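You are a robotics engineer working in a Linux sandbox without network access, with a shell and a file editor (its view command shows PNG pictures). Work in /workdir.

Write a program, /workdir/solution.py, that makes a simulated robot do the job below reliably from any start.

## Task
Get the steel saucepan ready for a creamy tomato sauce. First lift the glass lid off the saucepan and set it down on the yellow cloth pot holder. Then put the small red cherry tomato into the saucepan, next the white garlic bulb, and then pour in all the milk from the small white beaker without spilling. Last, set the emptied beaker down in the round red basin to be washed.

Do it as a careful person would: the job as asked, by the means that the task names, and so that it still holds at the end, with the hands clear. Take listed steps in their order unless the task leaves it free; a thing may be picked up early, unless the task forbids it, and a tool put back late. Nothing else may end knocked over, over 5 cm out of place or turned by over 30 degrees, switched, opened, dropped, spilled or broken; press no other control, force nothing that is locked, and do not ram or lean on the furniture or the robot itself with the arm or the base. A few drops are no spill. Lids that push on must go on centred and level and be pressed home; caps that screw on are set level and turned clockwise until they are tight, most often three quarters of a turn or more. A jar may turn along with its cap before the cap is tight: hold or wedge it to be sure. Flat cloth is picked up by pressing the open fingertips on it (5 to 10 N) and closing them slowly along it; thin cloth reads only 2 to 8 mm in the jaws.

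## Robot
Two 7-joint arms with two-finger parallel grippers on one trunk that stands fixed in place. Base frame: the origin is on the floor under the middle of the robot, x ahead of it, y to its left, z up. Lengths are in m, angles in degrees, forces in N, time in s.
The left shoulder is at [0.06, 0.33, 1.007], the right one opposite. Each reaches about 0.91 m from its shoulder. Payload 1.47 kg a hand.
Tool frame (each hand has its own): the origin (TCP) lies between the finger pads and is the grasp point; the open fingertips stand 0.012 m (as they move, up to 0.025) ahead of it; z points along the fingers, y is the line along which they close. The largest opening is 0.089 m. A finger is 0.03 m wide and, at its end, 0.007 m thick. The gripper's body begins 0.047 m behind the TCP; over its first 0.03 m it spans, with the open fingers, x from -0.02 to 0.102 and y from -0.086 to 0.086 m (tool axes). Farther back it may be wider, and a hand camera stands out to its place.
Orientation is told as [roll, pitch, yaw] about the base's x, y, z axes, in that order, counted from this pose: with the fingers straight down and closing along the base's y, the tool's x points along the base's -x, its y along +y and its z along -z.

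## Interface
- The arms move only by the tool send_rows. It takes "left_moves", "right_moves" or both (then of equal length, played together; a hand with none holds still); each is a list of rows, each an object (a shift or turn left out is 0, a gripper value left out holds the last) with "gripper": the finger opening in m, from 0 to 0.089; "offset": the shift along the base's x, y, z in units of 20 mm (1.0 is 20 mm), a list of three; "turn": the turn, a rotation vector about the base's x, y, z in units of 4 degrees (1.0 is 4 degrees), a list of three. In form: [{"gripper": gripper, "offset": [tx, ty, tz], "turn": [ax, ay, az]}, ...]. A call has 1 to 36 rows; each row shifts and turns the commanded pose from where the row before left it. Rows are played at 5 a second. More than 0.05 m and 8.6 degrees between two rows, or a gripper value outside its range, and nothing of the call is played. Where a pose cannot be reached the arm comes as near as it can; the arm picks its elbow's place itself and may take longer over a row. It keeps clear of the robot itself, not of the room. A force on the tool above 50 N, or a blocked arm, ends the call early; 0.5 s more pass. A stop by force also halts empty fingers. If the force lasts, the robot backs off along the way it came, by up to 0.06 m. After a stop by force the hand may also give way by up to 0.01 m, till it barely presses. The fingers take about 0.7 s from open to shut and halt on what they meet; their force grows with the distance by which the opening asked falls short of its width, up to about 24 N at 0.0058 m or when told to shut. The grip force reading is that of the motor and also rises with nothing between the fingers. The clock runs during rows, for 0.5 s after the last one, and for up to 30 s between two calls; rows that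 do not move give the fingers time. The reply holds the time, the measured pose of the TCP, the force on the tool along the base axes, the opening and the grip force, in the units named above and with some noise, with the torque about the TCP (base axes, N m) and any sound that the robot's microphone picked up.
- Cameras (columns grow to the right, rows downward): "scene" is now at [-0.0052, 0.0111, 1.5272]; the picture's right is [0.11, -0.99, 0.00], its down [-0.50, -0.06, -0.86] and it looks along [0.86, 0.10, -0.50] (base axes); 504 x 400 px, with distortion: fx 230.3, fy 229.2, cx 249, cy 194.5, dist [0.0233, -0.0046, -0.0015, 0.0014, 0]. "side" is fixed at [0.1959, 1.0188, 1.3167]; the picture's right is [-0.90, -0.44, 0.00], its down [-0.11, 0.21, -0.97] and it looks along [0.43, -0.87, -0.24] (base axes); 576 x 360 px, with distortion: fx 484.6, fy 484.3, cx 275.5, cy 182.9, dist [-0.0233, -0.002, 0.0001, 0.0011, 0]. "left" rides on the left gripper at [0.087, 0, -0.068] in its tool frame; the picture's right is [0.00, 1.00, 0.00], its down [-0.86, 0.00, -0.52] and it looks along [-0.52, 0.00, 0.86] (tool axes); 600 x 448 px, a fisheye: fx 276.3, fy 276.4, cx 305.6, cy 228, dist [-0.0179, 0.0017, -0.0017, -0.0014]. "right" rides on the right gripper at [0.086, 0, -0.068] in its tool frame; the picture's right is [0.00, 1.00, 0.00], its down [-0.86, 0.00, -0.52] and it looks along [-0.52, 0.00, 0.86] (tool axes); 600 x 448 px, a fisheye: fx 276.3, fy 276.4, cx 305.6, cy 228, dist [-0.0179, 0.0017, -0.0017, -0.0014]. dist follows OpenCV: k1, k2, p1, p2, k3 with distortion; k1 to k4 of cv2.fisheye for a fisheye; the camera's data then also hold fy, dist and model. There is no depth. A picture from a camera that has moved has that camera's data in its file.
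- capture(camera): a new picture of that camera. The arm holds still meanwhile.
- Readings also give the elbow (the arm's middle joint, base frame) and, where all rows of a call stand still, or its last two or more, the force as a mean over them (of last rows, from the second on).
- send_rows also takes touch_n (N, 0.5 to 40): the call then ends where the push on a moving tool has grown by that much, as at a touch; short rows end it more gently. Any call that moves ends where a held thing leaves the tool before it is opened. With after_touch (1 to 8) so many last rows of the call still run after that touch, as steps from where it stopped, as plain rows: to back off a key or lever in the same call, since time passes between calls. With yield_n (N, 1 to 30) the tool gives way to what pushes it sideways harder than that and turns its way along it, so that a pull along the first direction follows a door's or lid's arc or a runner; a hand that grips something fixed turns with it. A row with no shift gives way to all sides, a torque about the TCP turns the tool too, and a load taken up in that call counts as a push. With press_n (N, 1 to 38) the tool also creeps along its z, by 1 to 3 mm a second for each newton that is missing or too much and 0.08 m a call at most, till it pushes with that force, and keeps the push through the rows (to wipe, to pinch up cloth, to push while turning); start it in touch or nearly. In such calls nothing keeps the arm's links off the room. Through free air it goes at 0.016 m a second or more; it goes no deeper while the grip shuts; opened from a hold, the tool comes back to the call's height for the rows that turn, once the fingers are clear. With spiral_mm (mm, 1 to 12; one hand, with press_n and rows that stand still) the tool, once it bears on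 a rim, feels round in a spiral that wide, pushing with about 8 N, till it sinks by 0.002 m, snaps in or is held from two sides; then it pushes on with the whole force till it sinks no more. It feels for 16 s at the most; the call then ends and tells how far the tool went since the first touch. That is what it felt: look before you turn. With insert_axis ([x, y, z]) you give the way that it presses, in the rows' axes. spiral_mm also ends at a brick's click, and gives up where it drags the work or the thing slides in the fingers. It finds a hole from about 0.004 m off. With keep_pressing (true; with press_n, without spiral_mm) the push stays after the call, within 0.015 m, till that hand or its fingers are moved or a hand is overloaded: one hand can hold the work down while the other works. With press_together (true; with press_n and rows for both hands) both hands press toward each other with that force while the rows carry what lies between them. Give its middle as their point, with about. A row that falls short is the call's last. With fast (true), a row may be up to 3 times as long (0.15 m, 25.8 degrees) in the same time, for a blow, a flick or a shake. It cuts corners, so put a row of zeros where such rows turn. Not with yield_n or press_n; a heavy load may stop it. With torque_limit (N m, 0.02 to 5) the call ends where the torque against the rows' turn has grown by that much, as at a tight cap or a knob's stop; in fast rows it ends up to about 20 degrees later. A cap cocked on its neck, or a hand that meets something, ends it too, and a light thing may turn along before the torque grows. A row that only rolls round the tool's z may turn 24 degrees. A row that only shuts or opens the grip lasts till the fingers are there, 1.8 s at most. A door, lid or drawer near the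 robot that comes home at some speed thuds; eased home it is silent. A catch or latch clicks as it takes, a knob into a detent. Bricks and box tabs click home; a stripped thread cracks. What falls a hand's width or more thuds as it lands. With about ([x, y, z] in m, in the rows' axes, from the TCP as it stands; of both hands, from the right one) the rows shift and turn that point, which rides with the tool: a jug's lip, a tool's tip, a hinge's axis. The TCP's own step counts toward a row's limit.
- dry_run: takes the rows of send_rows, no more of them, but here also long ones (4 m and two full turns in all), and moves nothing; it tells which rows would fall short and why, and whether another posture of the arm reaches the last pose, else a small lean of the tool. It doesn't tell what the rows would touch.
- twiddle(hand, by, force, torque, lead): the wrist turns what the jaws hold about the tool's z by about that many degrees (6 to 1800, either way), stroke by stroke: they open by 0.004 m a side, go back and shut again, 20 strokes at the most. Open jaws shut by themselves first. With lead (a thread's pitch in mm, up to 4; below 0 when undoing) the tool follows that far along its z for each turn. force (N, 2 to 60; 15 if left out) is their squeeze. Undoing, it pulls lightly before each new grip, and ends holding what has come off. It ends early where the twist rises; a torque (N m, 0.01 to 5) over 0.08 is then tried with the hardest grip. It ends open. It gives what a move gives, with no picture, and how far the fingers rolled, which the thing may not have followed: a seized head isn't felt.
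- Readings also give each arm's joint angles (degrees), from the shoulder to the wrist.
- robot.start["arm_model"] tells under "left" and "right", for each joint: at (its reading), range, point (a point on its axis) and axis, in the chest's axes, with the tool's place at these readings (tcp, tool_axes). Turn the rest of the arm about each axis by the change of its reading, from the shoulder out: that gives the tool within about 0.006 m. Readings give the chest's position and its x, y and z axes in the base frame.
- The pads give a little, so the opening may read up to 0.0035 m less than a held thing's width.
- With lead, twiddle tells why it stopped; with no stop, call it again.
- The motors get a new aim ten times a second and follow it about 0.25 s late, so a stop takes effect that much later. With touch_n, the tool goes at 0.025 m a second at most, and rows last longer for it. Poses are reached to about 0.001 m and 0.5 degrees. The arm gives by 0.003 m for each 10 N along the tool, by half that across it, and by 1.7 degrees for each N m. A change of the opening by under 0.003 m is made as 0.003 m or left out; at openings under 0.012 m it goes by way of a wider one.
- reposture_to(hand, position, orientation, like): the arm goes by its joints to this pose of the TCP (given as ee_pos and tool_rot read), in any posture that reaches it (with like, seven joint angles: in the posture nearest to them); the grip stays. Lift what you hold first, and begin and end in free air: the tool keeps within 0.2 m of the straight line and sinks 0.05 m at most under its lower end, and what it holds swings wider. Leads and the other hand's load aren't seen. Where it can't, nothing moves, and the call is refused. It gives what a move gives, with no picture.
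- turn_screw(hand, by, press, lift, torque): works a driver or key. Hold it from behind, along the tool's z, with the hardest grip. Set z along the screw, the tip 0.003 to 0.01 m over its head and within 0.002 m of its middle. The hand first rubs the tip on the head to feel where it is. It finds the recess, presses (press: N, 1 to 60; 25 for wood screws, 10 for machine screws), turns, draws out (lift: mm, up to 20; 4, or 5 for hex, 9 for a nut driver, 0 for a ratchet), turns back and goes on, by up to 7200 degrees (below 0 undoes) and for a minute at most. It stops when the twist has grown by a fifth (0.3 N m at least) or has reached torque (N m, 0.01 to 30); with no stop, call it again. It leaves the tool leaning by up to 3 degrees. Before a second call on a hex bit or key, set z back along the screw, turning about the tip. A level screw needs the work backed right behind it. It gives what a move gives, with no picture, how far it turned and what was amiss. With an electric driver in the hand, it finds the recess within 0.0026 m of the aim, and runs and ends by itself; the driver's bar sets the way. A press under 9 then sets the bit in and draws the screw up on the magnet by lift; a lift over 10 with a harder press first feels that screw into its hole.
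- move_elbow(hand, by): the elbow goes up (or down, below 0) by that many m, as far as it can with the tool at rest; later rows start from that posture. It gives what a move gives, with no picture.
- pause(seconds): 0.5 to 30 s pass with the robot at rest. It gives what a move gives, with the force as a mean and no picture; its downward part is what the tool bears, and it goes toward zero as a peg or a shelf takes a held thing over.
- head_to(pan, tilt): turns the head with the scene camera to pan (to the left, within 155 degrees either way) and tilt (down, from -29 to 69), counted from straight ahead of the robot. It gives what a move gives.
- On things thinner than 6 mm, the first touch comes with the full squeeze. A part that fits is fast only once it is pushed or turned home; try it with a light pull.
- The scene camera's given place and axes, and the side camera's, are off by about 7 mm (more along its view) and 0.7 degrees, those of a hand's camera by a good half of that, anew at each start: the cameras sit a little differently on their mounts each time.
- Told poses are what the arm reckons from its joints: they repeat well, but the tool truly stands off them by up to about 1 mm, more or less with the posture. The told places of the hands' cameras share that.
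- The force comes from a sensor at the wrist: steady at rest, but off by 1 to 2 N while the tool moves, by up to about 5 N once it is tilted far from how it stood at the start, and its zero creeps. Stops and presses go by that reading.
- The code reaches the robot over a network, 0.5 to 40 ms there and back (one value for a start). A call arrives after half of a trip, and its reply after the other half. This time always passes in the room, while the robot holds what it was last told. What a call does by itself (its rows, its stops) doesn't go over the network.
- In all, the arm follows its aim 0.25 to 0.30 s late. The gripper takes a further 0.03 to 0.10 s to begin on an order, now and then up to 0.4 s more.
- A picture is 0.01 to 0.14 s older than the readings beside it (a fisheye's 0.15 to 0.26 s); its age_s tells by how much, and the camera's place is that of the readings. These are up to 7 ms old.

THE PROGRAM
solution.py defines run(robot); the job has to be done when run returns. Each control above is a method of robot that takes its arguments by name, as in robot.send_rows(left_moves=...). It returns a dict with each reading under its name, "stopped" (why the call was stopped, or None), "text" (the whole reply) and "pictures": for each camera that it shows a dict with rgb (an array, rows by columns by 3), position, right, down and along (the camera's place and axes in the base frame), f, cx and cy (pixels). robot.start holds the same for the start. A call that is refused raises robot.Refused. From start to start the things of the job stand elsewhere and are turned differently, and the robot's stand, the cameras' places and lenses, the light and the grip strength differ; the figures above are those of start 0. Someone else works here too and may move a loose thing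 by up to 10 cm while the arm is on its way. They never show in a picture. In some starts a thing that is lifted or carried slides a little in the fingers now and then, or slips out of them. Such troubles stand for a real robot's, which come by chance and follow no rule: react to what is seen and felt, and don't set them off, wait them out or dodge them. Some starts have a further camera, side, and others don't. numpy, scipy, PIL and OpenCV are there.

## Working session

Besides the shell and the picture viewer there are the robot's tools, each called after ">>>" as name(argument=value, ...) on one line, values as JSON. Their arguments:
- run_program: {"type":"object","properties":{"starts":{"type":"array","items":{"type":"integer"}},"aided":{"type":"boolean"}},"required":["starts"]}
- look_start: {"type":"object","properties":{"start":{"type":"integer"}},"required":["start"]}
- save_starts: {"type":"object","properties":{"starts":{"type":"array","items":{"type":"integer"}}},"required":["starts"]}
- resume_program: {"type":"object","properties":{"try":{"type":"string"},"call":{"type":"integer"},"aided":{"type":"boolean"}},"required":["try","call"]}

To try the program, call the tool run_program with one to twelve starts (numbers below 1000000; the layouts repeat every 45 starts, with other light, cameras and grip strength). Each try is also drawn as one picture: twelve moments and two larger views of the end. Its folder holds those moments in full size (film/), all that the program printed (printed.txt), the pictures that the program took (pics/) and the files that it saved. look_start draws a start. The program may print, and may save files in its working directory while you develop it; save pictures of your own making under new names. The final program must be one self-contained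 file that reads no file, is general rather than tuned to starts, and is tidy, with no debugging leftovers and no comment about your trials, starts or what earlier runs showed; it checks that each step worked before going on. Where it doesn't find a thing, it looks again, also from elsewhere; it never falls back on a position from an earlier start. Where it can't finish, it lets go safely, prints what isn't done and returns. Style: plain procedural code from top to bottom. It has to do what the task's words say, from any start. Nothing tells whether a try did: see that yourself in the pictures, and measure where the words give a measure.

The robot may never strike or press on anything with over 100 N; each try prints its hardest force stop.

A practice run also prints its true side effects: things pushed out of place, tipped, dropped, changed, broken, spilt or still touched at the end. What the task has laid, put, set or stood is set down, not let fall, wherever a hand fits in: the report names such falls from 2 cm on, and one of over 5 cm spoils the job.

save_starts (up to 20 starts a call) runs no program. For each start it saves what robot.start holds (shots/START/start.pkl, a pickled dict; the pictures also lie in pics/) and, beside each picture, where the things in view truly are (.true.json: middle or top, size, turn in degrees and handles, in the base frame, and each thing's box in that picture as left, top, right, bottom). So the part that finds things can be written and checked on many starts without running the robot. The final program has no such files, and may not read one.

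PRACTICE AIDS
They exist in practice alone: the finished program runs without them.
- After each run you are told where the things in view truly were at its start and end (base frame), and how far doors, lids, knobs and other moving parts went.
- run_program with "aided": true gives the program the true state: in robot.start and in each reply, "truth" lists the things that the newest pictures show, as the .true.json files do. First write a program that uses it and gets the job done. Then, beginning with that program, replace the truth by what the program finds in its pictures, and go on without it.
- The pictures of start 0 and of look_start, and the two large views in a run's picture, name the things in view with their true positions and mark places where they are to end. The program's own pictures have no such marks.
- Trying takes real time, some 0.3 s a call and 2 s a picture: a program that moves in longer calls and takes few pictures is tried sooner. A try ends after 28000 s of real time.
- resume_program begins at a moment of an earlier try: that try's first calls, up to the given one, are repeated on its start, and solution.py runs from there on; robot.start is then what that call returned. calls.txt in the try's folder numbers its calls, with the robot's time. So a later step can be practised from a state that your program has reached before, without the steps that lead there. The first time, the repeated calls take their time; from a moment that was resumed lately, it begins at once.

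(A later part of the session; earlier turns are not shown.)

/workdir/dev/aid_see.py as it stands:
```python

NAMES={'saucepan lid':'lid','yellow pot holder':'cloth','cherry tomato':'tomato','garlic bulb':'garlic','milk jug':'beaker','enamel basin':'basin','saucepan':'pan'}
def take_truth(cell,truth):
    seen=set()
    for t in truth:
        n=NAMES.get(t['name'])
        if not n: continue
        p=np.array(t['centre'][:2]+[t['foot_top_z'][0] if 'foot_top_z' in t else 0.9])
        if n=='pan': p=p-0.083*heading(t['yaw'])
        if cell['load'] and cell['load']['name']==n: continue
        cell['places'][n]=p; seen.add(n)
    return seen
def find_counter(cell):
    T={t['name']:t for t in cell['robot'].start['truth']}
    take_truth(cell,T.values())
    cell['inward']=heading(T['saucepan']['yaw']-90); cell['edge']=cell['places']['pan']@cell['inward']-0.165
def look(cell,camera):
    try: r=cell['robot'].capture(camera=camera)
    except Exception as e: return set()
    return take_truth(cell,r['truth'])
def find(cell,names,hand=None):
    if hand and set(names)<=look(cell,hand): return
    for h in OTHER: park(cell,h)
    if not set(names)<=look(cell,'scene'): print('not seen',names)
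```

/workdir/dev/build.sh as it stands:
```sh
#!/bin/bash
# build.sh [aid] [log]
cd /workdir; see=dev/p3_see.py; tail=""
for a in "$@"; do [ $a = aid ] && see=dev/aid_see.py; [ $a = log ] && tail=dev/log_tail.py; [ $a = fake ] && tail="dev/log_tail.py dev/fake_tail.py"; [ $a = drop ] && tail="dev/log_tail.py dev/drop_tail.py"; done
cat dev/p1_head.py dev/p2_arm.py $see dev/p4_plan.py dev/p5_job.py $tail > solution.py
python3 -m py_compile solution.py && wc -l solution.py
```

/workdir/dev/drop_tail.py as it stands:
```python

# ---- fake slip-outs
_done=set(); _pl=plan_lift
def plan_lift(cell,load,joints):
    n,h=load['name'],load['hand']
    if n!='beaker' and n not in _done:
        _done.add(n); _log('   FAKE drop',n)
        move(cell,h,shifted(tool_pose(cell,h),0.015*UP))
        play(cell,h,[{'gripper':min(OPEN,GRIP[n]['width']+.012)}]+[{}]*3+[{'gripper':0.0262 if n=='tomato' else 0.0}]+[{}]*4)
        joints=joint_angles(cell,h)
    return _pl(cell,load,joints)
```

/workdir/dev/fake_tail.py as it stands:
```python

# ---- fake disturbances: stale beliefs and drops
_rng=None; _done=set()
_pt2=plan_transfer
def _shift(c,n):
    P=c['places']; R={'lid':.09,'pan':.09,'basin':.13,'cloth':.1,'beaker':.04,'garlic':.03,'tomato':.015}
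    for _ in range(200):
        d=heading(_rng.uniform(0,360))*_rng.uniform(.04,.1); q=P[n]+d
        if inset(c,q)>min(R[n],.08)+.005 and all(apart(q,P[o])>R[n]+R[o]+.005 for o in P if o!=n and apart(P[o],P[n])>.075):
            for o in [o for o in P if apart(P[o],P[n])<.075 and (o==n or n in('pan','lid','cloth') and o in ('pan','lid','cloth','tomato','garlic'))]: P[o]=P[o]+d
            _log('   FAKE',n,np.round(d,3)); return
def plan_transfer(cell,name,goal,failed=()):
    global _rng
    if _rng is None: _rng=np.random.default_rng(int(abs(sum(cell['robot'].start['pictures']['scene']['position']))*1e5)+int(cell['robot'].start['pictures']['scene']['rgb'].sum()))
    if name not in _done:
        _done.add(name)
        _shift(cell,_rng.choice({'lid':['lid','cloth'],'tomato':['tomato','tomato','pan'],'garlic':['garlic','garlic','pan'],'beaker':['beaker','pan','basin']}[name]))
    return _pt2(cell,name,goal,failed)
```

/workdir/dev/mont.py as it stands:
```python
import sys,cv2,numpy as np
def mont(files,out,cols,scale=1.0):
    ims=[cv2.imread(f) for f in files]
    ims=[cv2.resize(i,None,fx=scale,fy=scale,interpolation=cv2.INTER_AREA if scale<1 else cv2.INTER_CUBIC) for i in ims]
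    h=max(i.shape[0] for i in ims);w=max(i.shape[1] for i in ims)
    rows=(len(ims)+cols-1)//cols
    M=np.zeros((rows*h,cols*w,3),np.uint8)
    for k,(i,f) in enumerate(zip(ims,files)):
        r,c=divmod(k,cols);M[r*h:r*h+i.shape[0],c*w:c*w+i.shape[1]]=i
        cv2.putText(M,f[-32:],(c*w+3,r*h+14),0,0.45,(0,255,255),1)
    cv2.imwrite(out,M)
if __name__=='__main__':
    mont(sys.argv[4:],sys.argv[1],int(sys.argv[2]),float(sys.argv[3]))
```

>>> run_program(starts=[4506,4513,4523,4524,4526,4528,4530,4531,4532,4534,4535,4537])

```text
start 4506: the program ran to its end; ended at 346 s after 145 calls; force stops 0; side effects: spilled 5 ml or g; something was spilt; picture: runs/018_start4506/film.png
truly, at the start (base frame, m): saucepan lid middle [0.73, 0.22, 1.015], turned 0.0 degrees; yellow pot holder middle [0.769, -0.305, 0.905], its own corners [[0.847, -0.382, 0.903], [0.847, -0.381, 0.909], [0.662, -0.309, 0.909], [0.661, -0.313, 0.903]], 58% lying open; cherry tomato middle [0.602, -0.204, 0.914], turned 103.0 degrees; saucepan middle [0.73, 0.303, 0.949], turned 90.0 degrees; garlic bulb middle [0.627, -0.092, 0.926], turned 159.0 degrees; milk jug middle [0.614, 0.046, 0.943], turned 14.0 degrees; enamel basin middle [0.821, -0.057, 0.936], turned -93.0 degrees
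truly, at the end (base frame, m): saucepan lid middle [0.77, -0.303, 0.939], turned 4.0 degrees; yellow pot holder middle [0.769, -0.305, 0.905], its own corners [[0.847, -0.382, 0.903], [0.847, -0.381, 0.909], [0.662, -0.309, 0.909], [0.661, -0.313, 0.903]], 58% lying open; cherry tomato middle [0.765, 0.264, 0.919], turned 27.0 degrees; saucepan middle [0.73, 0.303, 0.949], turned 90.0 degrees; garlic bulb middle [0.742, 0.209, 0.931], turned -174.0 degrees; milk jug middle [0.837, -0.06, 0.947], turned 19.0 degrees; enamel basin middle [0.821, -0.057, 0.936], turned -93.0 degrees
truly, parts that move: cooker front left knob turns from 0 (shut) to 160 (open) degrees: 0 at the start, 0 to 0 on the way, 0 at the end; cooker back left knob turns from 0 (shut) to 160 (open) degrees: 0 at the start, 0 to 0 on the way, 0 at the end; microwave start button slides from 0 (shut) to 2 (open) mm: -0 at the start, -0 to -0 on the way, -0 at the end; microwave stop button slides from 0 (shut) to 2 (open) mm: -0 at the start, -0 to -0 on the way, -0 at the end; microwave door turns from 0 (shut) to 100 (open) degrees: 0 at the start, 0 to 0 on the way, 0 at the end; cooker gas cock turns from 0 (shut) to 90 (open) degrees: 90 at the start, 90 to 90 on the way, 90 at the end; bread bin lid turns from 0 (shut) to 78 (open) degrees: -0 at the start, -0 to -0 on the way, -0 at the end

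start 4513: the program ran to its end; ended at 278 s after 124 calls; force stops 0; side effects: none; picture: runs/018_start4513/film.png
truly, at the start (base frame, m): saucepan lid middle [0.68, 0.22, 1.015], turned 0.0 degrees; yellow pot holder middle [0.719, -0.305, 0.905], its own corners [[0.797, -0.382, 0.903], [0.797, -0.381, 0.909], [0.612, -0.309, 0.909], [0.611, -0.313, 0.903]], 58% lying open; cherry tomato middle [0.584, -0.197, 0.914], turned 0.0 degrees; saucepan middle [0.68, 0.303, 0.949], turned 90.0 degrees; garlic bulb middle [0.57, -0.128, 0.926], turned 145.0 degrees; milk jug middle [0.548, 0.007, 0.943], turned -1.0 degrees; enamel basin middle [0.789, -0.041, 0.936], turned 10.0 degrees
truly, at the end (base frame, m): saucepan lid middle [0.722, -0.298, 0.939], turned -29.0 degrees; yellow pot holder middle [0.719, -0.305, 0.905], its own corners [[0.797, -0.382, 0.903], [0.797, -0.381, 0.909], [0.612, -0.309, 0.909], [0.611, -0.313, 0.903]], 58% lying open; cherry tomato middle [0.682, 0.158, 0.919], turned -4.0 degrees; saucepan middle [0.68, 0.303, 0.949], turned 90.0 degrees; garlic bulb middle [0.721, 0.183, 0.924], turned -120.0 degrees; milk jug middle [0.8, -0.034, 0.947], turned -14.0 degrees; enamel basin middle [0.789, -0.041, 0.936], turned 10.0 degrees; cooker front left knob middle [0.45, -0.62, 0.833], turned to 0.0 degrees (shut 0.0, open 160.0); cooker back left knob middle [0.45, -0.736, 0.833], turned to 0.0 degrees (shut 0.0, open 160.0)
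truly, parts that move: cooker front left knob turns from 0 (shut) to 160 (open) degrees: 0 at the start, 0 to 0 on the way, 0 at the end; cooker back left knob turns from 0 (shut) to 160 (open) degrees: 0 at the start, 0 to 0 on the way, 0 at the end; bread bin lid turns from 0 (shut) to 78 (open) degrees: -0 at the start, -0 to -0 on the way, -0 at the end; cooker gas cock turns from 0 (shut) to 90 (open) degrees: 90 at the start, 90 to 90 on the way, 90 at the end; cooker back right knob turns from 0 (shut) to 160 (open) degrees: 0 at the start, 0 to 0 on the way, 0 at the end

start 4523: the program ran to its end; ended at 274 s after 116 calls; force stops 0; side effects: none; picture: runs/018_start4523/film.png
truly, at the start (base frame, m): saucepan lid middle [0.68, 0.27, 1.015], turned 0.0 degrees; yellow pot holder middle [0.719, -0.255, 0.905], its own corners [[0.797, -0.332, 0.903], [0.797, -0.331, 0.909], [0.612, -0.259, 0.909], [0.611, -0.263, 0.903]], 58% lying open; cherry tomato middle [0.555, -0.158, 0.914], turned -11.0 degrees; saucepan middle [0.68, 0.353, 0.949], turned 90.0 degrees; garlic bulb middle [0.546, -0.051, 0.926], turned -55.0 degrees; milk jug middle [0.565, 0.051, 0.943], turned -92.0 degrees; enamel basin middle [0.798, 0.013, 0.936], turned -6.0 degrees
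truly, at the end (base frame, m): saucepan lid middle [0.725, -0.249, 0.939], turned 13.0 degrees; yellow pot holder middle [0.719, -0.255, 0.905], its own corners [[0.797, -0.332, 0.903], [0.797, -0.331, 0.909], [0.612, -0.259, 0.909], [0.611, -0.263, 0.903]], 58% lying open; cherry tomato middle [0.662, 0.237, 0.919], turned 112.0 degrees; saucepan middle [0.68, 0.353, 0.949], turned 90.0 degrees; garlic bulb middle [0.635, 0.295, 0.931], turned -9.0 degrees; milk jug middle [0.803, -0.002, 0.947], turned -80.0 degrees; enamel basin middle [0.798, 0.013, 0.936], turned -6.0 degrees; cooker back left knob middle [0.45, -0.686, 0.833], turned to 0.0 degrees (shut 0.0, open 160.0); cooker front left knob middle [0.45, -0.57, 0.833], turned to 0.0 degrees (shut 0.0, open 160.0)
truly, parts that move: cooker front left knob turns from 0 (shut) to 160 (open) degrees: 0 at the start, 0 to 0 on the way, 0 at the end; cooker back left knob turns from 0 (shut) to 160 (open) degrees: 0 at the start, 0 to 0 on the way, 0 at the end; cooker back right knob turns from 0 (shut) to 160 (open) degrees: 0 at the start, 0 to 0 on the way, 0 at the end; cooker gas cock turns from 0 (shut) to 90 (open) degrees: 90 at the start, 90 to 90 on the way, 90 at the end; bread bin lid turns from 0 (shut) to 78 (open) degrees: -0 at the start, -0 to -0 on the way, -0 at the end

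start 4524: the program ran to its end; ended at 280 s after 116 calls; force stops 0; side effects: none; picture: runs/018_start4524/film.png
truly, at the start (base frame, m): saucepan lid middle [0.68, 0.27, 1.015], turned 0.0 degrees; yellow pot holder middle [0.719, -0.255, 0.905], its own corners [[0.797, -0.332, 0.903], [0.797, -0.331, 0.909], [0.612, -0.259, 0.909], [0.611, -0.263, 0.903]], 58% lying open; cherry tomato middle [0.549, -0.205, 0.914], turned 116.0 degrees; saucepan middle [0.68, 0.353, 0.949], turned 90.0 degrees; garlic bulb middle [0.577, -0.073, 0.926], turned -78.0 degrees; milk jug middle [0.554, 0.078, 0.943], turned -170.0 degrees; enamel basin middle [0.807, -0.014, 0.936], turned 9.0 degrees
truly, at the end (base frame, m): saucepan lid middle [0.716, -0.253, 0.939], turned 13.0 degrees; yellow pot holder middle [0.719, -0.255, 0.905], its own corners [[0.797, -0.332, 0.903], [0.797, -0.331, 0.909], [0.612, -0.259, 0.909], [0.611, -0.263, 0.903]], 58% lying open; cherry tomato middle [0.687, 0.234, 0.919], turned 54.0 degrees; saucepan middle [0.68, 0.353, 0.949], turned 90.0 degrees; garlic bulb middle [0.648, 0.32, 0.924], turned 77.0 degrees; milk jug middle [0.823, -0.009, 0.947], turned 174.0 degrees; enamel basin middle [0.807, -0.014, 0.936], turned 9.0 degrees; cooker back left knob middle [0.45, -0.686, 0.833], turned to 0.0 degrees (shut 0.0, open 160.0); cooker front left knob middle [0.45, -0.57, 0.833], turned to 0.0 degrees (shut 0.0, open 160.0)
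truly, parts that move: microwave start button slides from 0 (shut) to 2 (open) mm: -0 at the start, -0 to -0 on the way, -0 at the end; cooker front left knob turns from 0 (shut) to 160 (open) degrees: 0 at the start, 0 to 0 on the way, 0 at the end; cooker back left knob turns from 0 (shut) to 160 (open) degrees: 0 at the start, 0 to 0 on the way, 0 at the end; microwave stop button slides from 0 (shut) to 2 (open) mm: -0 at the start, -0 to -0 on the way, -0 at the end; cooker back right knob turns from 0 (shut) to 160 (open) degrees: 0 at the start, 0 to 0 on the way, 0 at the end; cooker gas cock turns from 0 (shut) to 90 (open) degrees: 90 at the start, 90 to 90 on the way, 90 at the end; bread bin lid turns from 0 (shut) to 78 (open) degrees: -0 at the start, -0 to -0 on the way, -0 at the end

start 4526: the program ran to its end; ended at 273 s after 121 calls; force stops 0; side effects: none; picture: runs/018_start4526/film.png
truly, at the start (base frame, m): saucepan lid middle [0.325, 0.636, 1.015], turned 45.0 degrees; yellow pot holder middle [0.724, 0.293, 0.905], its own corners [[0.834, 0.293, 0.903], [0.833, 0.294, 0.909], [0.652, 0.214, 0.909], [0.653, 0.211, 0.903]], 58% lying open; cherry tomato middle [0.506, 0.288, 0.914], turned -98.0 degrees; saucepan middle [0.267, 0.695, 0.949], turned 135.0 degrees; garlic bulb middle [0.419, 0.339, 0.926], turned 90.0 degrees; milk jug middle [0.361, 0.445, 0.943], turned 45.0 degrees; enamel basin middle [0.595, 0.532, 0.936], turned 135.0 degrees
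truly, at the end (base frame, m): saucepan lid middle [0.725, 0.3, 0.939], turned -6.0 degrees; yellow pot holder middle [0.724, 0.293, 0.905], its own corners [[0.834, 0.293, 0.903], [0.833, 0.294, 0.909], [0.652, 0.214, 0.909], [0.653, 0.211, 0.903]], 58% lying open; cherry tomato middle [0.283, 0.619, 0.919], turned -100.0 degrees; saucepan middle [0.267, 0.695, 0.949], turned 135.0 degrees; garlic bulb middle [0.358, 0.634, 0.931], turned 145.0 degrees; milk jug middle [0.609, 0.539, 0.947], turned 25.0 degrees; enamel basin middle [0.595, 0.532, 0.936], turned 135.0 degrees; bread bin lid middle [-0.067, 1.057, 1.016], turned to -0.0 degrees (shut 0.0, open 78.0)
truly, parts that move: bread bin lid turns from 0 (shut) to 78 (open) degrees: -0 at the start, -0 to -0 on the way, -0 at the end; microwave door turns from 0 (shut) to 100 (open) degrees: 0 at the start, 0 to 0 on the way, 0 at the end; microwave stop button slides from 0 (shut) to 2 (open) mm: -0 at the start, -0 to -0 on the way, -0 at the end; microwave start button slides from 0 (shut) to 2 (open) mm: -0 at the start, -0 to -0 on the way, -0 at the end; cooker front left knob turns from 0 (shut) to 160 (open) degrees: 0 at the start, 0 to 0 on the way, 0 at the end; cooker gas cock turns from 0 (shut) to 90 (open) degrees: 90 at the start, 90 to 90 on the way, 90 at the end

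start 4528: the program ran to its end; ended at 273 s after 116 calls; force stops 0; side effects: none; picture: runs/018_start4528/film.png
truly, at the start (base frame, m): saucepan lid middle [0.68, 0.27, 1.015], turned 0.0 degrees; yellow pot holder middle [0.719, -0.255, 0.905], its own corners [[0.797, -0.332, 0.903], [0.797, -0.331, 0.909], [0.612, -0.259, 0.909], [0.611, -0.263, 0.903]], 58% lying open; cherry tomato middle [0.577, -0.191, 0.914], turned 17.0 degrees; saucepan middle [0.68, 0.353, 0.949], turned 90.0 degrees; garlic bulb middle [0.578, -0.11, 0.926], turned 157.0 degrees; milk jug middle [0.563, 0.068, 0.943], turned -57.0 degrees; enamel basin middle [0.76, 0.0, 0.936], turned 0.0 degrees; microwave start button middle [0.72, -0.141, 1.489], slid to -0.0 (shut 0.0, open 0.002); microwave stop button middle [0.72, -0.097, 1.489], slid to -0.0 (shut 0.0, open 0.002)
truly, at the end (base frame, m): saucepan lid middle [0.713, -0.248, 0.939], turned 13.0 degrees; yellow pot holder middle [0.719, -0.255, 0.905], its own corners [[0.797, -0.332, 0.903], [0.797, -0.33, 0.909], [0.612, -0.259, 0.909], [0.611, -0.263, 0.903]], 58% lying open; cherry tomato middle [0.626, 0.281, 0.919], turned -135.0 degrees; saucepan middle [0.68, 0.353, 0.949], turned 90.0 degrees; garlic bulb middle [0.679, 0.273, 0.921], turned 55.0 degrees; milk jug middle [0.772, -0.006, 0.947], turned -54.0 degrees; enamel basin middle [0.76, 0.0, 0.936], turned 0.0 degrees; cooker back left knob middle [0.45, -0.686, 0.833], turned to 0.0 degrees (shut 0.0, open 160.0); cooker front left knob middle [0.45, -0.57, 0.833], turned to 0.0 degrees (shut 0.0, open 160.0)
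truly, parts that move: microwave start button slides from 0 (shut) to 2 (open) mm: -0 at the start, -0 to -0 on the way, -0 at the end; microwave stop button slides from 0 (shut) to 2 (open) mm: -0 at the start, -0 to -0 on the way, -0 at the end; cooker front left knob turns from 0 (shut) to 160 (open) degrees: 0 at the start, 0 to 0 on the way, 0 at the end; cooker back left knob turns from 0 (shut) to 160 (open) degrees: 0 at the start, 0 to 0 on the way, 0 at the end; cooker back right knob turns from 0 (shut) to 160 (open) degrees: 0 at the start, 0 to 0 on the way, 0 at the end; cooker gas cock turns from 0 (shut) to 90 (open) degrees: 90 at the start, 90 to 90 on the way, 90 at the end; microwave time dial turns from 0 (shut) to 330 (open) degrees: -0 at the start, -0 to -0 on the way, -0 at the end; cooker front right knob turns from 0 (shut) to 160 (open) degrees: 0 at the start, 0 to 0 on the way, 0 at the end

start 4530: the program ran to its end; ended at 332 s after 138 calls; force stops 0; side effects: none; picture: runs/018_start4530/film.png
truly, at the start (base frame, m): saucepan lid middle [0.68, 0.27, 1.015], turned 0.0 degrees; yellow pot holder middle [0.719, -0.255, 0.905], its own corners [[0.797, -0.332, 0.903], [0.797, -0.331, 0.909], [0.612, -0.259, 0.909], [0.611, -0.263, 0.903]], 58% lying open; cherry tomato middle [0.556, -0.234, 0.914], turned 131.0 degrees; saucepan middle [0.68, 0.353, 0.949], turned 90.0 degrees; garlic bulb middle [0.553, -0.08, 0.926], turned -175.0 degrees; milk jug middle [0.552, 0.119, 0.943], turned 166.0 degrees; enamel basin middle [0.76, 0.0, 0.936], turned 0.0 degrees
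truly, at the end (base frame, m): saucepan lid middle [0.718, -0.253, 0.939], turned -57.0 degrees; yellow pot holder middle [0.719, -0.255, 0.905], its own corners [[0.797, -0.332, 0.903], [0.797, -0.331, 0.909], [0.612, -0.259, 0.909], [0.611, -0.263, 0.903]], 58% lying open; cherry tomato middle [0.728, 0.257, 0.919], turned -106.0 degrees; saucepan middle [0.68, 0.353, 0.949], turned 90.0 degrees; garlic bulb middle [0.674, 0.266, 0.921], turned 11.0 degrees; milk jug middle [0.774, -0.008, 0.947], turned 164.0 degrees; enamel basin middle [0.76, 0.0, 0.936], turned 0.0 degrees; cooker back left knob middle [0.45, -0.686, 0.833], turned to 0.0 degrees (shut 0.0, open 160.0); cooker front left knob middle [0.45, -0.57, 0.833], turned to 0.0 degrees (shut 0.0, open 160.0)
truly, parts that move: microwave start button slides from 0 (shut) to 2 (open) mm: -0 at the start, -0 to -0 on the way, -0 at the end; cooker front left knob turns from 0 (shut) to 160 (open) degrees: 0 at the start, 0 to 0 on the way, 0 at the end; cooker back left knob turns from 0 (shut) to 160 (open) degrees: 0 at the start, 0 to 0 on the way, 0 at the end; cooker back right knob turns from 0 (shut) to 160 (open) degrees: 0 at the start, 0 to 0 on the way, 0 at the end; microwave stop button slides from 0 (shut) to 2 (open) mm: -0 at the start, -0 to -0 on the way, -0 at the end; cooker gas cock turns from 0 (shut) to 90 (open) degrees: 90 at the start, 90 to 90 on the way, 90 at the end; right grocery cupboard door turns from 0 (shut) to 100 (open) degrees: 0 at the start, 0 to 0 on the way, 0 at the end; bread bin lid turns from 0 (shut) to 78 (open) degrees: -0 at the start, -0 to -0 on the way, -0 at the end

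start 4531: the program ran to its end; ended at 344 s after 144 calls; force stops 0; side effects: none; picture: runs/018_start4531/film.png
truly, at the start (base frame, m): saucepan lid middle [0.68, 0.27, 1.015], turned 0.0 degrees; yellow pot holder middle [0.719, -0.255, 0.905], its own corners [[0.797, -0.332, 0.903], [0.797, -0.331, 0.909], [0.612, -0.259, 0.909], [0.611, -0.263, 0.903]], 58% lying open; cherry tomato middle [0.551, -0.364, 0.914], turned 116.0 degrees; saucepan middle [0.68, 0.353, 0.949], turned 90.0 degrees; garlic bulb middle [0.539, -0.061, 0.926], turned -169.0 degrees; milk jug middle [0.544, 0.095, 0.943], turned 83.0 degrees; enamel basin middle [0.82, -0.008, 0.936], turned 9.0 degrees
truly, at the end (base frame, m): saucepan lid middle [0.719, -0.252, 0.939], turned 13.0 degrees; yellow pot holder middle [0.719, -0.255, 0.905], its own corners [[0.797, -0.332, 0.903], [0.797, -0.331, 0.909], [0.612, -0.259, 0.909], [0.611, -0.263, 0.903]], 58% lying open; cherry tomato middle [0.713, 0.299, 0.919], turned 119.0 degrees; saucepan middle [0.68, 0.353, 0.949], turned 90.0 degrees; garlic bulb middle [0.729, 0.255, 0.931], turned -152.0 degrees; milk jug middle [0.82, -0.008, 0.947], turned 65.0 degrees; enamel basin middle [0.82, -0.008, 0.936], turned 9.0 degrees; cooker back left knob middle [0.45, -0.686, 0.833], turned to 0.0 degrees (shut 0.0, open 160.0); cooker front left knob middle [0.45, -0.57, 0.833], turned to 0.0 degrees (shut 0.0, open 160.0)
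truly, parts that move: cooker front left knob turns from 0 (shut) to 160 (open) degrees: 0 at the start, 0 to 0 on the way, 0 at the end; cooker back left knob turns from 0 (shut) to 160 (open) degrees: 0 at the start, 0 to 0 on the way, 0 at the end; cooker gas cock turns from 0 (shut) to 90 (open) degrees: 90 at the start, 90 to 90 on the way, 90 at the end; bread bin lid turns from 0 (shut) to 78 (open) degrees: -0 at the start, -0 to -0 on the way, -0 at the end

start 4532: the program ran to its end; ended at 342 s after 143 calls; force stops 0; side effects: none; picture: runs/018_start4532/film.png
truly, at the start (base frame, m): saucepan lid middle [0.68, 0.17, 1.015], turned 0.0 degrees; yellow pot holder middle [0.719, -0.355, 0.905], its own corners [[0.797, -0.432, 0.903], [0.797, -0.431, 0.909], [0.612, -0.359, 0.909], [0.611, -0.363, 0.903]], 58% lying open; cherry tomato middle [0.594, -0.203, 0.914], turned -91.0 degrees; saucepan middle [0.68, 0.253, 0.949], turned 90.0 degrees; garlic bulb middle [0.56, -0.13, 0.926], turned 0.0 degrees; milk jug middle [0.559, -0.03, 0.943], turned 126.0 degrees; enamel basin middle [0.778, -0.111, 0.936], turned 82.0 degrees
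truly, at the end (base frame, m): saucepan lid middle [0.718, -0.353, 0.939], turned -31.0 degrees; yellow pot holder middle [0.719, -0.355, 0.905], its own corners [[0.797, -0.432, 0.903], [0.797, -0.431, 0.909], [0.612, -0.359, 0.909], [0.611, -0.363, 0.903]], 58% lying open; cherry tomato middle [0.633, 0.174, 0.919], turned 24.0 degrees; saucepan middle [0.68, 0.253, 0.949], turned 90.0 degrees; garlic bulb middle [0.655, 0.128, 0.931], turned 53.0 degrees; milk jug middle [0.79, -0.106, 0.947], turned 113.0 degrees; enamel basin middle [0.778, -0.111, 0.936], turned 82.0 degrees; cooker front left knob middle [0.45, -0.67, 0.833], turned to 0.0 degrees (shut 0.0, open 160.0); cooker back left knob middle [0.45, -0.786, 0.833], turned to 0.0 degrees (shut 0.0, open 160.0)
truly, parts that move: cooker front left knob turns from 0 (shut) to 160 (open) degrees: 0 at the start, 0 to 0 on the way, 0 at the end; cooker back left knob turns from 0 (shut) to 160 (open) degrees: 0 at the start, 0 to 0 on the way, 0 at the end; bread bin lid turns from 0 (shut) to 78 (open) degrees: -0 at the start, -0 to -0 on the way, -0 at the end; cooker gas cock turns from 0 (shut) to 90 (open) degrees: 90 at the start, 90 to 90 on the way, 90 at the end; left grocery cupboard door turns from 0 (shut) to 100 (open) degrees: 0 at the start, 0 to 0 on the way, 0 at the end

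start 4534: the program ran to its end; ended at 328 s after 143 calls; force stops 0; side effects: none; picture: runs/018_start4534/film.png
truly, at the start (base frame, m): saucepan lid middle [0.68, 0.17, 1.015], turned 0.0 degrees; yellow pot holder middle [0.719, -0.355, 0.905], its own corners [[0.797, -0.432, 0.903], [0.797, -0.431, 0.909], [0.612, -0.359, 0.909], [0.611, -0.363, 0.903]], 58% lying open; cherry tomato middle [0.575, -0.327, 0.914], turned -33.0 degrees; saucepan middle [0.68, 0.253, 0.949], turned 90.0 degrees; garlic bulb middle [0.573, -0.089, 0.926], turned 38.0 degrees; milk jug middle [0.57, 0.01, 0.943], turned 0.0 degrees; enamel basin middle [0.795, -0.116, 0.936], turned 7.0 degrees; microwave stop button middle [0.72, -0.197, 1.489], slid to -0.0 (shut 0.0, open 0.002); microwave start button middle [0.72, -0.24, 1.489], slid to -0.0 (shut 0.0, open 0.002)
truly, at the end (base frame, m): saucepan lid middle [0.723, -0.354, 0.939], turned -33.0 degrees; yellow pot holder middle [0.719, -0.355, 0.905], its own corners [[0.797, -0.432, 0.903], [0.797, -0.431, 0.909], [0.612, -0.359, 0.909], [0.611, -0.363, 0.903]], 58% lying open; cherry tomato middle [0.701, 0.158, 0.919], turned 165.0 degrees; saucepan middle [0.68, 0.253, 0.949], turned 90.0 degrees; garlic bulb middle [0.641, 0.198, 0.922], turned 144.0 degrees; milk jug middle [0.812, -0.113, 0.947], turned -26.0 degrees; enamel basin middle [0.795, -0.116, 0.936], turned 7.0 degrees; cooker front left knob middle [0.45, -0.67, 0.833], turned to 0.0 degrees (shut 0.0, open 160.0); cooker back left knob middle [0.45, -0.786, 0.833], turned to 0.0 degrees (shut 0.0, open 160.0)
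truly, parts that move: microwave stop button slides from 0 (shut) to 2 (open) mm: -0 at the start, -0 to -0 on the way, -0 at the end; microwave start button slides from 0 (shut) to 2 (open) mm: -0 at the start, -0 to -0 on the way, -0 at the end; cooker front left knob turns from 0 (shut) to 160 (open) degrees: 0 at the start, 0 to 0 on the way, 0 at the end; cooker back left knob turns from 0 (shut) to 160 (open) degrees: 0 at the start, 0 to 0 on the way, 0 at the end; bread bin lid turns from 0 (shut) to 78 (open) degrees: -0 at the start, -0 to -0 on the way, -0 at the end; microwave door turns from 0 (shut) to 100 (open) degrees: 0 at the start, 0 to 0 on the way, 0 at the end; cooker gas cock turns from 0 (shut) to 90 (open) degrees: 90 at the start, 90 to 90 on the way, 90 at the end

start 4535: the program ran to its end; ended at 325 s after 143 calls; force stops 0; side effects: none; picture: runs/018_start4535/film.png
truly, at the start (base frame, m): saucepan lid middle [0.68, 0.22, 1.015], turned 0.0 degrees; yellow pot holder middle [0.719, -0.305, 0.905], its own corners [[0.797, -0.382, 0.903], [0.797, -0.381, 0.909], [0.612, -0.309, 0.909], [0.611, -0.313, 0.903]], 58% lying open; cherry tomato middle [0.581, -0.25, 0.914], turned 119.0 degrees; saucepan middle [0.68, 0.303, 0.949], turned 90.0 degrees; garlic bulb middle [0.566, -0.086, 0.926], turned -145.0 degrees; milk jug middle [0.55, 0.051, 0.943], turned 92.0 degrees; enamel basin middle [0.76, -0.05, 0.936], turned 0.0 degrees; microwave stop button middle [0.72, -0.147, 1.489], slid to -0.0 (shut 0.0, open 0.002); microwave start button middle [0.72, -0.191, 1.489], slid to -0.0 (shut 0.0, open 0.002)
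truly, at the end (base frame, m): saucepan lid middle [0.716, -0.298, 0.939], turned -49.0 degrees; yellow pot holder middle [0.719, -0.305, 0.905], its own corners [[0.797, -0.382, 0.903], [0.797, -0.38, 0.909], [0.612, -0.309, 0.909], [0.611, -0.313, 0.903]], 58% lying open; cherry tomato middle [0.638, 0.187, 0.919], turned 102.0 degrees; saucepan middle [0.68, 0.303, 0.949], turned 90.0 degrees; garlic bulb middle [0.709, 0.262, 0.931], turned -142.0 degrees; milk jug middle [0.773, -0.056, 0.947], turned 104.0 degrees; enamel basin middle [0.76, -0.05, 0.936], turned 0.0 degrees; cooker front left knob middle [0.45, -0.62, 0.833], turned to 0.0 degrees (shut 0.0, open 160.0); cooker back left knob middle [0.45, -0.736, 0.833], turned to 0.0 degrees (shut 0.0, open 160.0)
truly, parts that move: microwave stop button slides from 0 (shut) to 2 (open) mm: -0 at the start, -0 to -0 on the way, -0 at the end; microwave start button slides from 0 (shut) to 2 (open) mm: -0 at the start, -0 to -0 on the way, -0 at the end; cooker front left knob turns from 0 (shut) to 160 (open) degrees: 0 at the start, 0 to 0 on the way, 0 at the end; cooker back left knob turns from 0 (shut) to 160 (open) degrees: 0 at the start, 0 to 0 on the way, 0 at the end; bread bin lid turns from 0 (shut) to 78 (open) degrees: -0 at the start, -0 to -0 on the way, -0 at the end; microwave door turns from 0 (shut) to 100 (open) degrees: 0 at the start, 0 to 0 on the way, 0 at the end; cooker gas cock turns from 0 (shut) to 90 (open) degrees: 90 at the start, 90 to 90 on the way, 90 at the end

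start 4537: the program ran to its end; ended at 346 s after 148 calls; force stops 0; side effects: none; picture: runs/018_start4537/film.png
truly, at the start (base frame, m): saucepan lid middle [0.68, 0.22, 1.015], turned 0.0 degrees; yellow pot holder middle [0.719, -0.305, 0.905], its own corners [[0.797, -0.382, 0.903], [0.797, -0.381, 0.909], [0.612, -0.309, 0.909], [0.611, -0.313, 0.903]], 58% lying open; cherry tomato middle [0.544, -0.168, 0.914], turned -170.0 degrees; saucepan middle [0.68, 0.303, 0.949], turned 90.0 degrees; garlic bulb middle [0.56, -0.297, 0.926], turned -55.0 degrees; milk jug middle [0.573, -0.081, 0.943], turned 97.0 degrees; enamel basin middle [0.797, -0.048, 0.936], turned 15.0 degrees
truly, at the end (base frame, m): saucepan lid middle [0.725, -0.303, 0.939], turned -29.0 degrees; yellow pot holder middle [0.719, -0.305, 0.905], its own corners [[0.797, -0.382, 0.903], [0.797, -0.381, 0.909], [0.612, -0.309, 0.909], [0.611, -0.313, 0.903]], 58% lying open; cherry tomato middle [0.715, 0.275, 0.919], turned -36.0 degrees; saucepan middle [0.68, 0.303, 0.949], turned 90.0 degrees; garlic bulb middle [0.648, 0.195, 0.931], turned -2.0 degrees; milk jug middle [0.811, -0.039, 0.947], turned 83.0 degrees; enamel basin middle [0.797, -0.048, 0.936], turned 15.0 degrees; cooker front left knob middle [0.45, -0.62, 0.833], turned to 0.0 degrees (shut 0.0, open 160.0); cooker back left knob middle [0.45, -0.736, 0.833], turned to 0.0 degrees (shut 0.0, open 160.0)
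truly, parts that move: cooker front left knob turns from 0 (shut) to 160 (open) degrees: 0 at the start, 0 to 0 on the way, 0 at the end; cooker back left knob turns from 0 (shut) to 160 (open) degrees: 0 at the start, 0 to 0 on the way, 0 at the end; bread bin lid turns from 0 (shut) to 78 (open) degrees: -0 at the start, -0 to -0 on the way, -0 at the end; microwave start button slides from 0 (shut) to 2 (open) mm: -0 at the start, -0 to -0 on the way, -0 at the end; microwave stop button slides from 0 (shut) to 2 (open) mm: -0 at the start, -0 to -0 on the way, -0 at the end; microwave door turns from 0 (shut) to 100 (open) degrees: 0 at the start, 0 to 0 on the way, 0 at the end; cooker gas cock turns from 0 (shut) to 90 (open) degrees: 90 at the start, 90 to 90 on the way, 90 at the end; cooker back right knob turns from 0 (shut) to 160 (open) degrees: 0 at the start, 0 to 0 on the way, 0 at the end
```

```bash
cd /workdir; cp solution.py dev/final_v1.py; tail -32 runs/018_start4506/calls.txt | tr '\n' ';'; python3 dev/mont.py /tmp/m.png 3 0.9 $(ls runs/018_start4506/pics/*.png | tail -6)
```

```text
114 267.7 s send_rows;115 267.8 s capture;116 270.9 s send_rows;117 270.9 s capture;118 272.3 s send_rows;119 273.7 s send_rows;120 275.5 s send_rows;121 277.1 s send_rows;122 281.7 s send_rows;123 281.7 s capture;124 286.5 s send_rows;125 286.5 s capture;126 289.3 s send_rows;127 297.1 s send_rows;128 304.8 s send_rows;129 309.0 s send_rows;130 316.8 s send_rows;131 317.8 s send_rows;132 319.6 s send_rows;133 319.6 s capture;134 323.9 s send_rows;135 323.9 s capture;136 326.8 s send_rows;137 332.8 s send_rows;138 335.6 s send_rows;139 336.8 s pause;140 338.6 s send_rows;141 340.2 s send_rows;142 341.7 s send_rows;143 341.7 s capture;144 344.2 s reposture_to;145 346.1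 s reposture_to;
```

View /tmp/m.png

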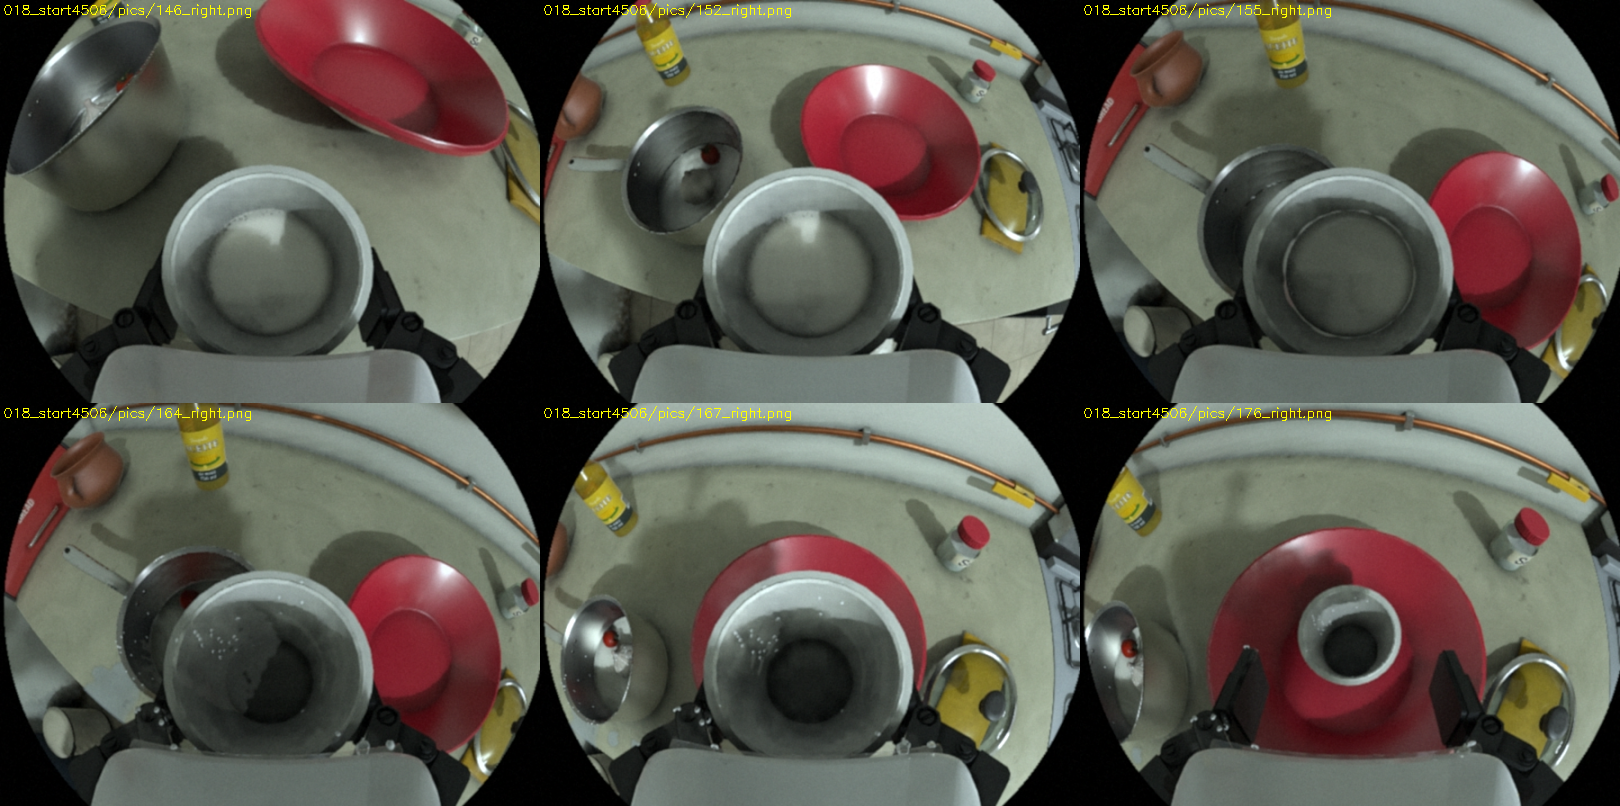

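```bash
cd /workdir && dev/build.sh log
```

```text
1251 solution.py
```

>>> run_program(starts=[4506], aided=true)

```text
start 4506: the program ran to its end; ended at 351 s after 149 calls; force stops 0; side effects: none; picture: runs/019_start4506/film.png
truly, at the start (base frame, m): saucepan lid middle [0.73, 0.22, 1.015], turned 0.0 degrees; yellow pot holder middle [0.769, -0.305, 0.905], its own corners [[0.847, -0.382, 0.903], [0.847, -0.381, 0.909], [0.662, -0.309, 0.909], [0.661, -0.313, 0.903]], 58% lying open; cherry tomato middle [0.602, -0.204, 0.914], turned 103.0 degrees; saucepan middle [0.73, 0.303, 0.949], turned 90.0 degrees; garlic bulb middle [0.627, -0.092, 0.926], turned 159.0 degrees; milk jug middle [0.614, 0.046, 0.943], turned 14.0 degrees; enamel basin middle [0.821, -0.057, 0.936], turned -93.0 degrees
truly, at the end (base frame, m): saucepan lid middle [0.778, -0.29, 0.939], turned -56.0 degrees; yellow pot holder middle [0.768, -0.305, 0.905], its own corners [[0.847, -0.382, 0.903], [0.847, -0.381, 0.909], [0.662, -0.309, 0.909], [0.66, -0.313, 0.903]], 58% lying open; cherry tomato middle [0.748, 0.173, 0.919], turned -111.0 degrees; saucepan middle [0.73, 0.303, 0.949], turned 90.0 degrees; garlic bulb middle [0.775, 0.22, 0.921], turned -13.0 degrees; milk jug middle [0.836, -0.06, 0.947], turned 10.0 degrees; enamel basin middle [0.821, -0.057, 0.936], turned -93.0 degrees
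truly, parts that move: cooker front left knob turns from 0 (shut) to 160 (open) degrees: 0 at the start, 0 to 0 on the way, 0 at the end; cooker back left knob turns from 0 (shut) to 160 (open) degrees: 0 at the start, 0 to 0 on the way, 0 at the end; microwave start button slides from 0 (shut) to 2 (open) mm: -0 at the start, -0 to -0 on the way, -0 at the end; microwave stop button slides from 0 (shut) to 2 (open) mm: -0 at the start, -0 to -0 on the way, -0 at the end; cooker gas cock turns from 0 (shut) to 90 (open) degrees: 90 at the start, 90 to 90 on the way, 90 at the end; bread bin lid turns from 0 (shut) to 78 (open) degrees: -0 at the start, -0 to -0 on the way, -0 at the end
```

```bash
cd /workdir && awk '/plan \(.beaker/{f=1} f' runs/019_start4506/log.txt | cut -c1-230 | tail -32; for r in 013_start41 014_start86; do grep "send_r . 36 {}\|send_r . 18 {}" runs/$r/log.txt | cut -c1-200; done
```

```text
125 send_r r 5 {} t 282.4 [0.6089, 0.0453, 0.9836] [0.2, 50.7, -176.1] w 0.072 22.2 F [-0.1, 0.6, -2.5] [-0.04, -0.06, -0.06] q [36, 17, 3, 107, -71, 29, 91]  
126 send_r r 20 {} t 287.0 [0.6092, 0.0467, 1.1053] [0.2, 50.7, -176.1] w 0.072 22.9 F [0.0, 0.5, -2.5] [-0.03, -0.06, -0.05] q [34, 11, 7, 100, -52, 38, 70]  
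127 capture right
   seat 0.73 [-0. -0.  0.]
128 send_r r 10 {} t 291.7 [0.7062, 0.115, 1.1051] [-0.1, 51.1, -155.8] w 0.072 22.7 F [-0.4, 0.3, -2.1] [-0.01, -0.04, -0.03] q [24, 32, 16, 74, -36, 27, 34]  
129 capture right
   seat 0.75 [-0. -0.  0.]
   look right [] cam 0.80 basin 1.06[0.819, -0.052, 0.9] | pan 1.04[0.733, 0.22, 0.9] | lid 0.33
130 send_r r 5 {} t 294.3 [0.72, 0.1625, 1.0868] [12.2, 50.2, -140.0] w 0.072 22.6 F [-0.4, 0.0, -1.9] [0.01, -0.02, 0.0] q [29, 43, 16, 59, -39, 32, 26]  
131 send_r r 36 {} t 302.1 [0.7419, 0.1723, 1.0806] [56.8, 11.1, -72.9] w 0.072 22.7 F [-0.6, 0.0, -2.1] [0.06, -0.09, -0.02] q [27, 49, 20, 55, -52, 27, -33]  
132 send_r r 36 {} t 309.9 [0.7261, 0.2016, 1.0572] [50.8, -47.2, -35.1] w 0.072 21.4 F [-0.3, 0.4, -1.2] [0.03, -0.13, -0.07] q [30, 50, 16, 57, -72, 21, -78]  
133 send_r r 18 {} t 314.1 [0.7234, 0.2042, 1.0582] [47.4, -51.2, -30.0] w 0.072 21.4 F [-0.3, 0.1, -0.8] [0.01, -0.06, -0.02] q [30, 50, 16, 58, -73, 20, -82]  
134 send_r r 36 {} t 321.8 [0.7275, 0.1619, 1.086] [23.3, 47.9, -125.5] w 0.072 21.7 F [-0.6, 0.4, -0.8] [-0.03, -0.08, -0.08] q [28, 45, 17, 57, -41, 32, 16]  
135 send_r r 2 {} t 322.8 [0.7221, 0.1624, 1.0866] [14.6, 49.2, -136.8] w 0.072 21.9 F [-0.3, 0.4, -0.9] [0.0, -0.07, -0.06] q [29, 44, 16, 57, -39, 33, 23]  
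136 send_r r 6 {} t 324.6 [0.7067, 0.1142, 1.1057] [0.1, 51.4, -155.5] w 0.072 21.5 F [-0.4, 0.7, -1.3] [-0.02, -0.13, -0.09] q [24, 32, 16, 74, -36, 27, 34]  
137 capture right
   seat 0.75 [-1. -1.  0.]
138 send_r r 15 {} t 328.5 [0.7618, -0.0569, 1.1051] [-0.6, 51.1, 178.8] w 0.072 21.1 F [-0.2, 0.5, -1.0] [-0.04, -0.08, -0.06] q [23, 26, 2, 81, -41, 31, 52]  
139 capture right
   seat 0.70 [-1. -1.  1.]
   look right [] cam 0.80 basin 1.10[0.824, -0.054, 0.9] | lid 1.08[0.779, -0.288, 0.91] | cloth 1.20[0.772, -0.297, 0.9] | tomato 0.55
140 send_r r 7 {} t 331.5 [0.8299, -0.0602, 1.1056] [0.2, 51.1, 179.5] w 0.072 21.1 F [-0.3, 0.5, -1.0] [-0.04, -0.1, -0.05] q [20, 42, 4, 56, -35, 38, 42]  
141 send_r r 13 {'touch_n': 5} t 337.5 [0.8303, -0.0601, 0.9746] [0.3, 51.1, 179.6] w 0.072 21.1 F [-0.3, 0.4, -1.1] [-0.03, -0.12, -0.04] q [23, 46, -4, 70, -42, 21, 56]  
142 send_r r 20 {'touch_n': 3} t 340.3 [0.8304, -0.0603, 0.9633] [0.2, 51.1, 179.6] w 0.072 21.4 F [0.0, 0.5, -0.1] [-0.04, -0.11, -0.05] q [22, 47, -3, 70, -46, 21, 59] stopped in row 11 (right hand): the force on the tool change
143 pause r 0 {} t 341.5 [0.8304, -0.0603, 0.9633] [0.2, 51.1, 179.6] w 0.072 21.7 F [-0.3, 0.6, -0.6] [-0.05, -0.11, -0.05] q [22, 47, -3, 70, -46, 21, 59]  
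144 send_r r 4 {} t 343.1 [0.8303, -0.0603, 0.9631] [0.2, 51.0, 179.6] w 0.0888 0.0 F [-0.2, 0.5, -0.8] [-0.05, -0.1, -0.05] q [22, 47, -3, 70, -46, 21, 59]  
145 send_r r 5 {} t 344.6 [0.7919, -0.0601, 0.9946] [0.2, 51.0, 179.6] w 0.0888 0.0 F [-0.4, 0.6, -1.1] [-0.05, -0.15, -0.06] q [24, 36, -4, 81, -48, 21, 62]  
146 send_r r 4 {} t 346.0 [0.7909, -0.0595, 1.0601] [0.2, 51.0, 179.5] w 0.0888 0.1 F [-0.2, 0.7, -0.8] [-0.07, -0.11, -0.08] q [22, 33, 0, 77, -42, 28, 53]  
147 capture right
   look right [] cam 0.80 basin 1.11[0.826, -0.056, 0.9] | lid 1.04[0.779, -0.289, 0.91] | cloth 1.22[0.772, -0.299, 0.9] | beaker 0.98[0.838, -0.06, 0.904] | tomato 0.40
148 repost r 0 {} t 348.7 [0.5788, -0.5887, 1.1776] [7.1, 35.8, 142.9] w 0.0888 0.2 F [0.5, 1.1, -1.0] [-0.21, 0.01, -0.11] q [-15, -4, -6, 100, -21, 52, 26]  
149 repost r 0 {} t 351.1 [0.204, -0.6381, 1.1766] [0.1, 20.0, 115.0] w 0.0888 0.0 F [-0.2, 1.1, -0.9] [-0.2, -0.06, -0.02] q [-66, -40, 0, 123, 0, 77, 0]  
30 send_r r 36 {} t 65.7 [0.7082, -0.3399, 1.0942] [-0.2, 59.4, -147.6] w 0.0409 27.6 F [0.4, -0.4, -2.9] [0.03, 0.03, 0.07] q [-79, 28, 83, 112, 27, 17, -65]  
105 send_r r 18 {} t 237.7 [0.6231, 0.2144, 1.1055] [-0.5, 51.1, -126.3] w 0.0724 28.2 F [0.2, 0.0, -2.0] [0.03, 0.01, 0.02] q [51, 32, -10, 75, 31, 26, -32]  
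109 send_r r 36 {} t 249.2 [0.6883, 0.2382, 1.0791] [-56.8, 11.0, 151.6] w 0.0716 26.1 F [0.3, -0.2, -1.4] [0.01, 0.0, 0.03] q [49, 48, -15, 55, 47, 26, 34]  
110 send_r r 36 {} t 257.1 [0.7135, 0.2176, 1.0573] [-51.1, -46.9, 113.9] w 0.0716 24.9 F [0.2, 0.1, -0.3] [0.0, 0.0, 0.0] q [47, 50, -13, 57, 70, 20, 78]  
111 send_r r 18 {} t 261.2 [0.7154, 0.2152, 1.0583] [-47.1, -51.3, 108.6] w 0.0716 24.8 F [0.3, 0.0, -0.3] [0.01, 0.02, 0.03] q [47, 50, -13, 57, 70, 20, 83]  
112 send_r r 36 {} t 269.0 [0.6728, 0.2251, 1.0864] [-22.7, 48.0, -155.2] w 0.0712 22.9 F [0.1, -0.2, -0.7] [0.06, -0.01, 0.03] q [48, 44, -13, 59, 36, 31, -15]  
30 send_r r 36 {} t 63.1 [0.7105, -0.3404, 1.0935] [-0.1, 59.2, -147.6] w 0.0408 27.5 F [-0.2, -1.5, -2.9] [0.1, 0.02, 0.16] q [-35, 9, 29, 107, 66, 33, -88]  
105 send_r r 18 {} t 244.8 [0.6237, 0.2137, 1.1052] [0.5, 50.9, -125.4] w 0.072 27.8 F [0.2, -1.0, -1.8] [0.08, 0.02, 0.09] q [51, 32, -11, 75, 31, 26, -32]  
109 send_r r 36 {} t 256.8 [0.6897, 0.2366, 1.0805] [-57.0, 10.9, 151.3] w 0.072 27.5 F [0.1, -1.5, -1.1] [0.06, 0.02, 0.11] q [49, 48, -15, 55, 48, 26, 34]  
110 send_r r 36 {} t 264.6 [0.7157, 0.2155, 1.0568] [-51.2, -46.7, 113.6] w 0.072 26.1 F [0.2, -1.2, -0.1] [0.05, 0.03, 0.11] q [48, 50, -14, 57, 70, 20, 78]  
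111 send_r r 18 {} t 268.8 [0.7169, 0.2129, 1.0581] [-47.6, -51.4, 108.2] w 0.072 25.9 F [0.4, -1.4, -0.2] [0.06, 0.03, 0.15] q [47, 50, -14, 58, 72, 19, 82]  
112 send_r r 36 {} t 276.6 [0.6746, 0.2242, 1.0878] [-22.6, 47.8, -155.2] w 0.072 26.1 F [0.0, -1.1, -0.1] [0.07, 0.01, 0.07] q [47, 44, -11, 58, 34, 31, -14]  
```

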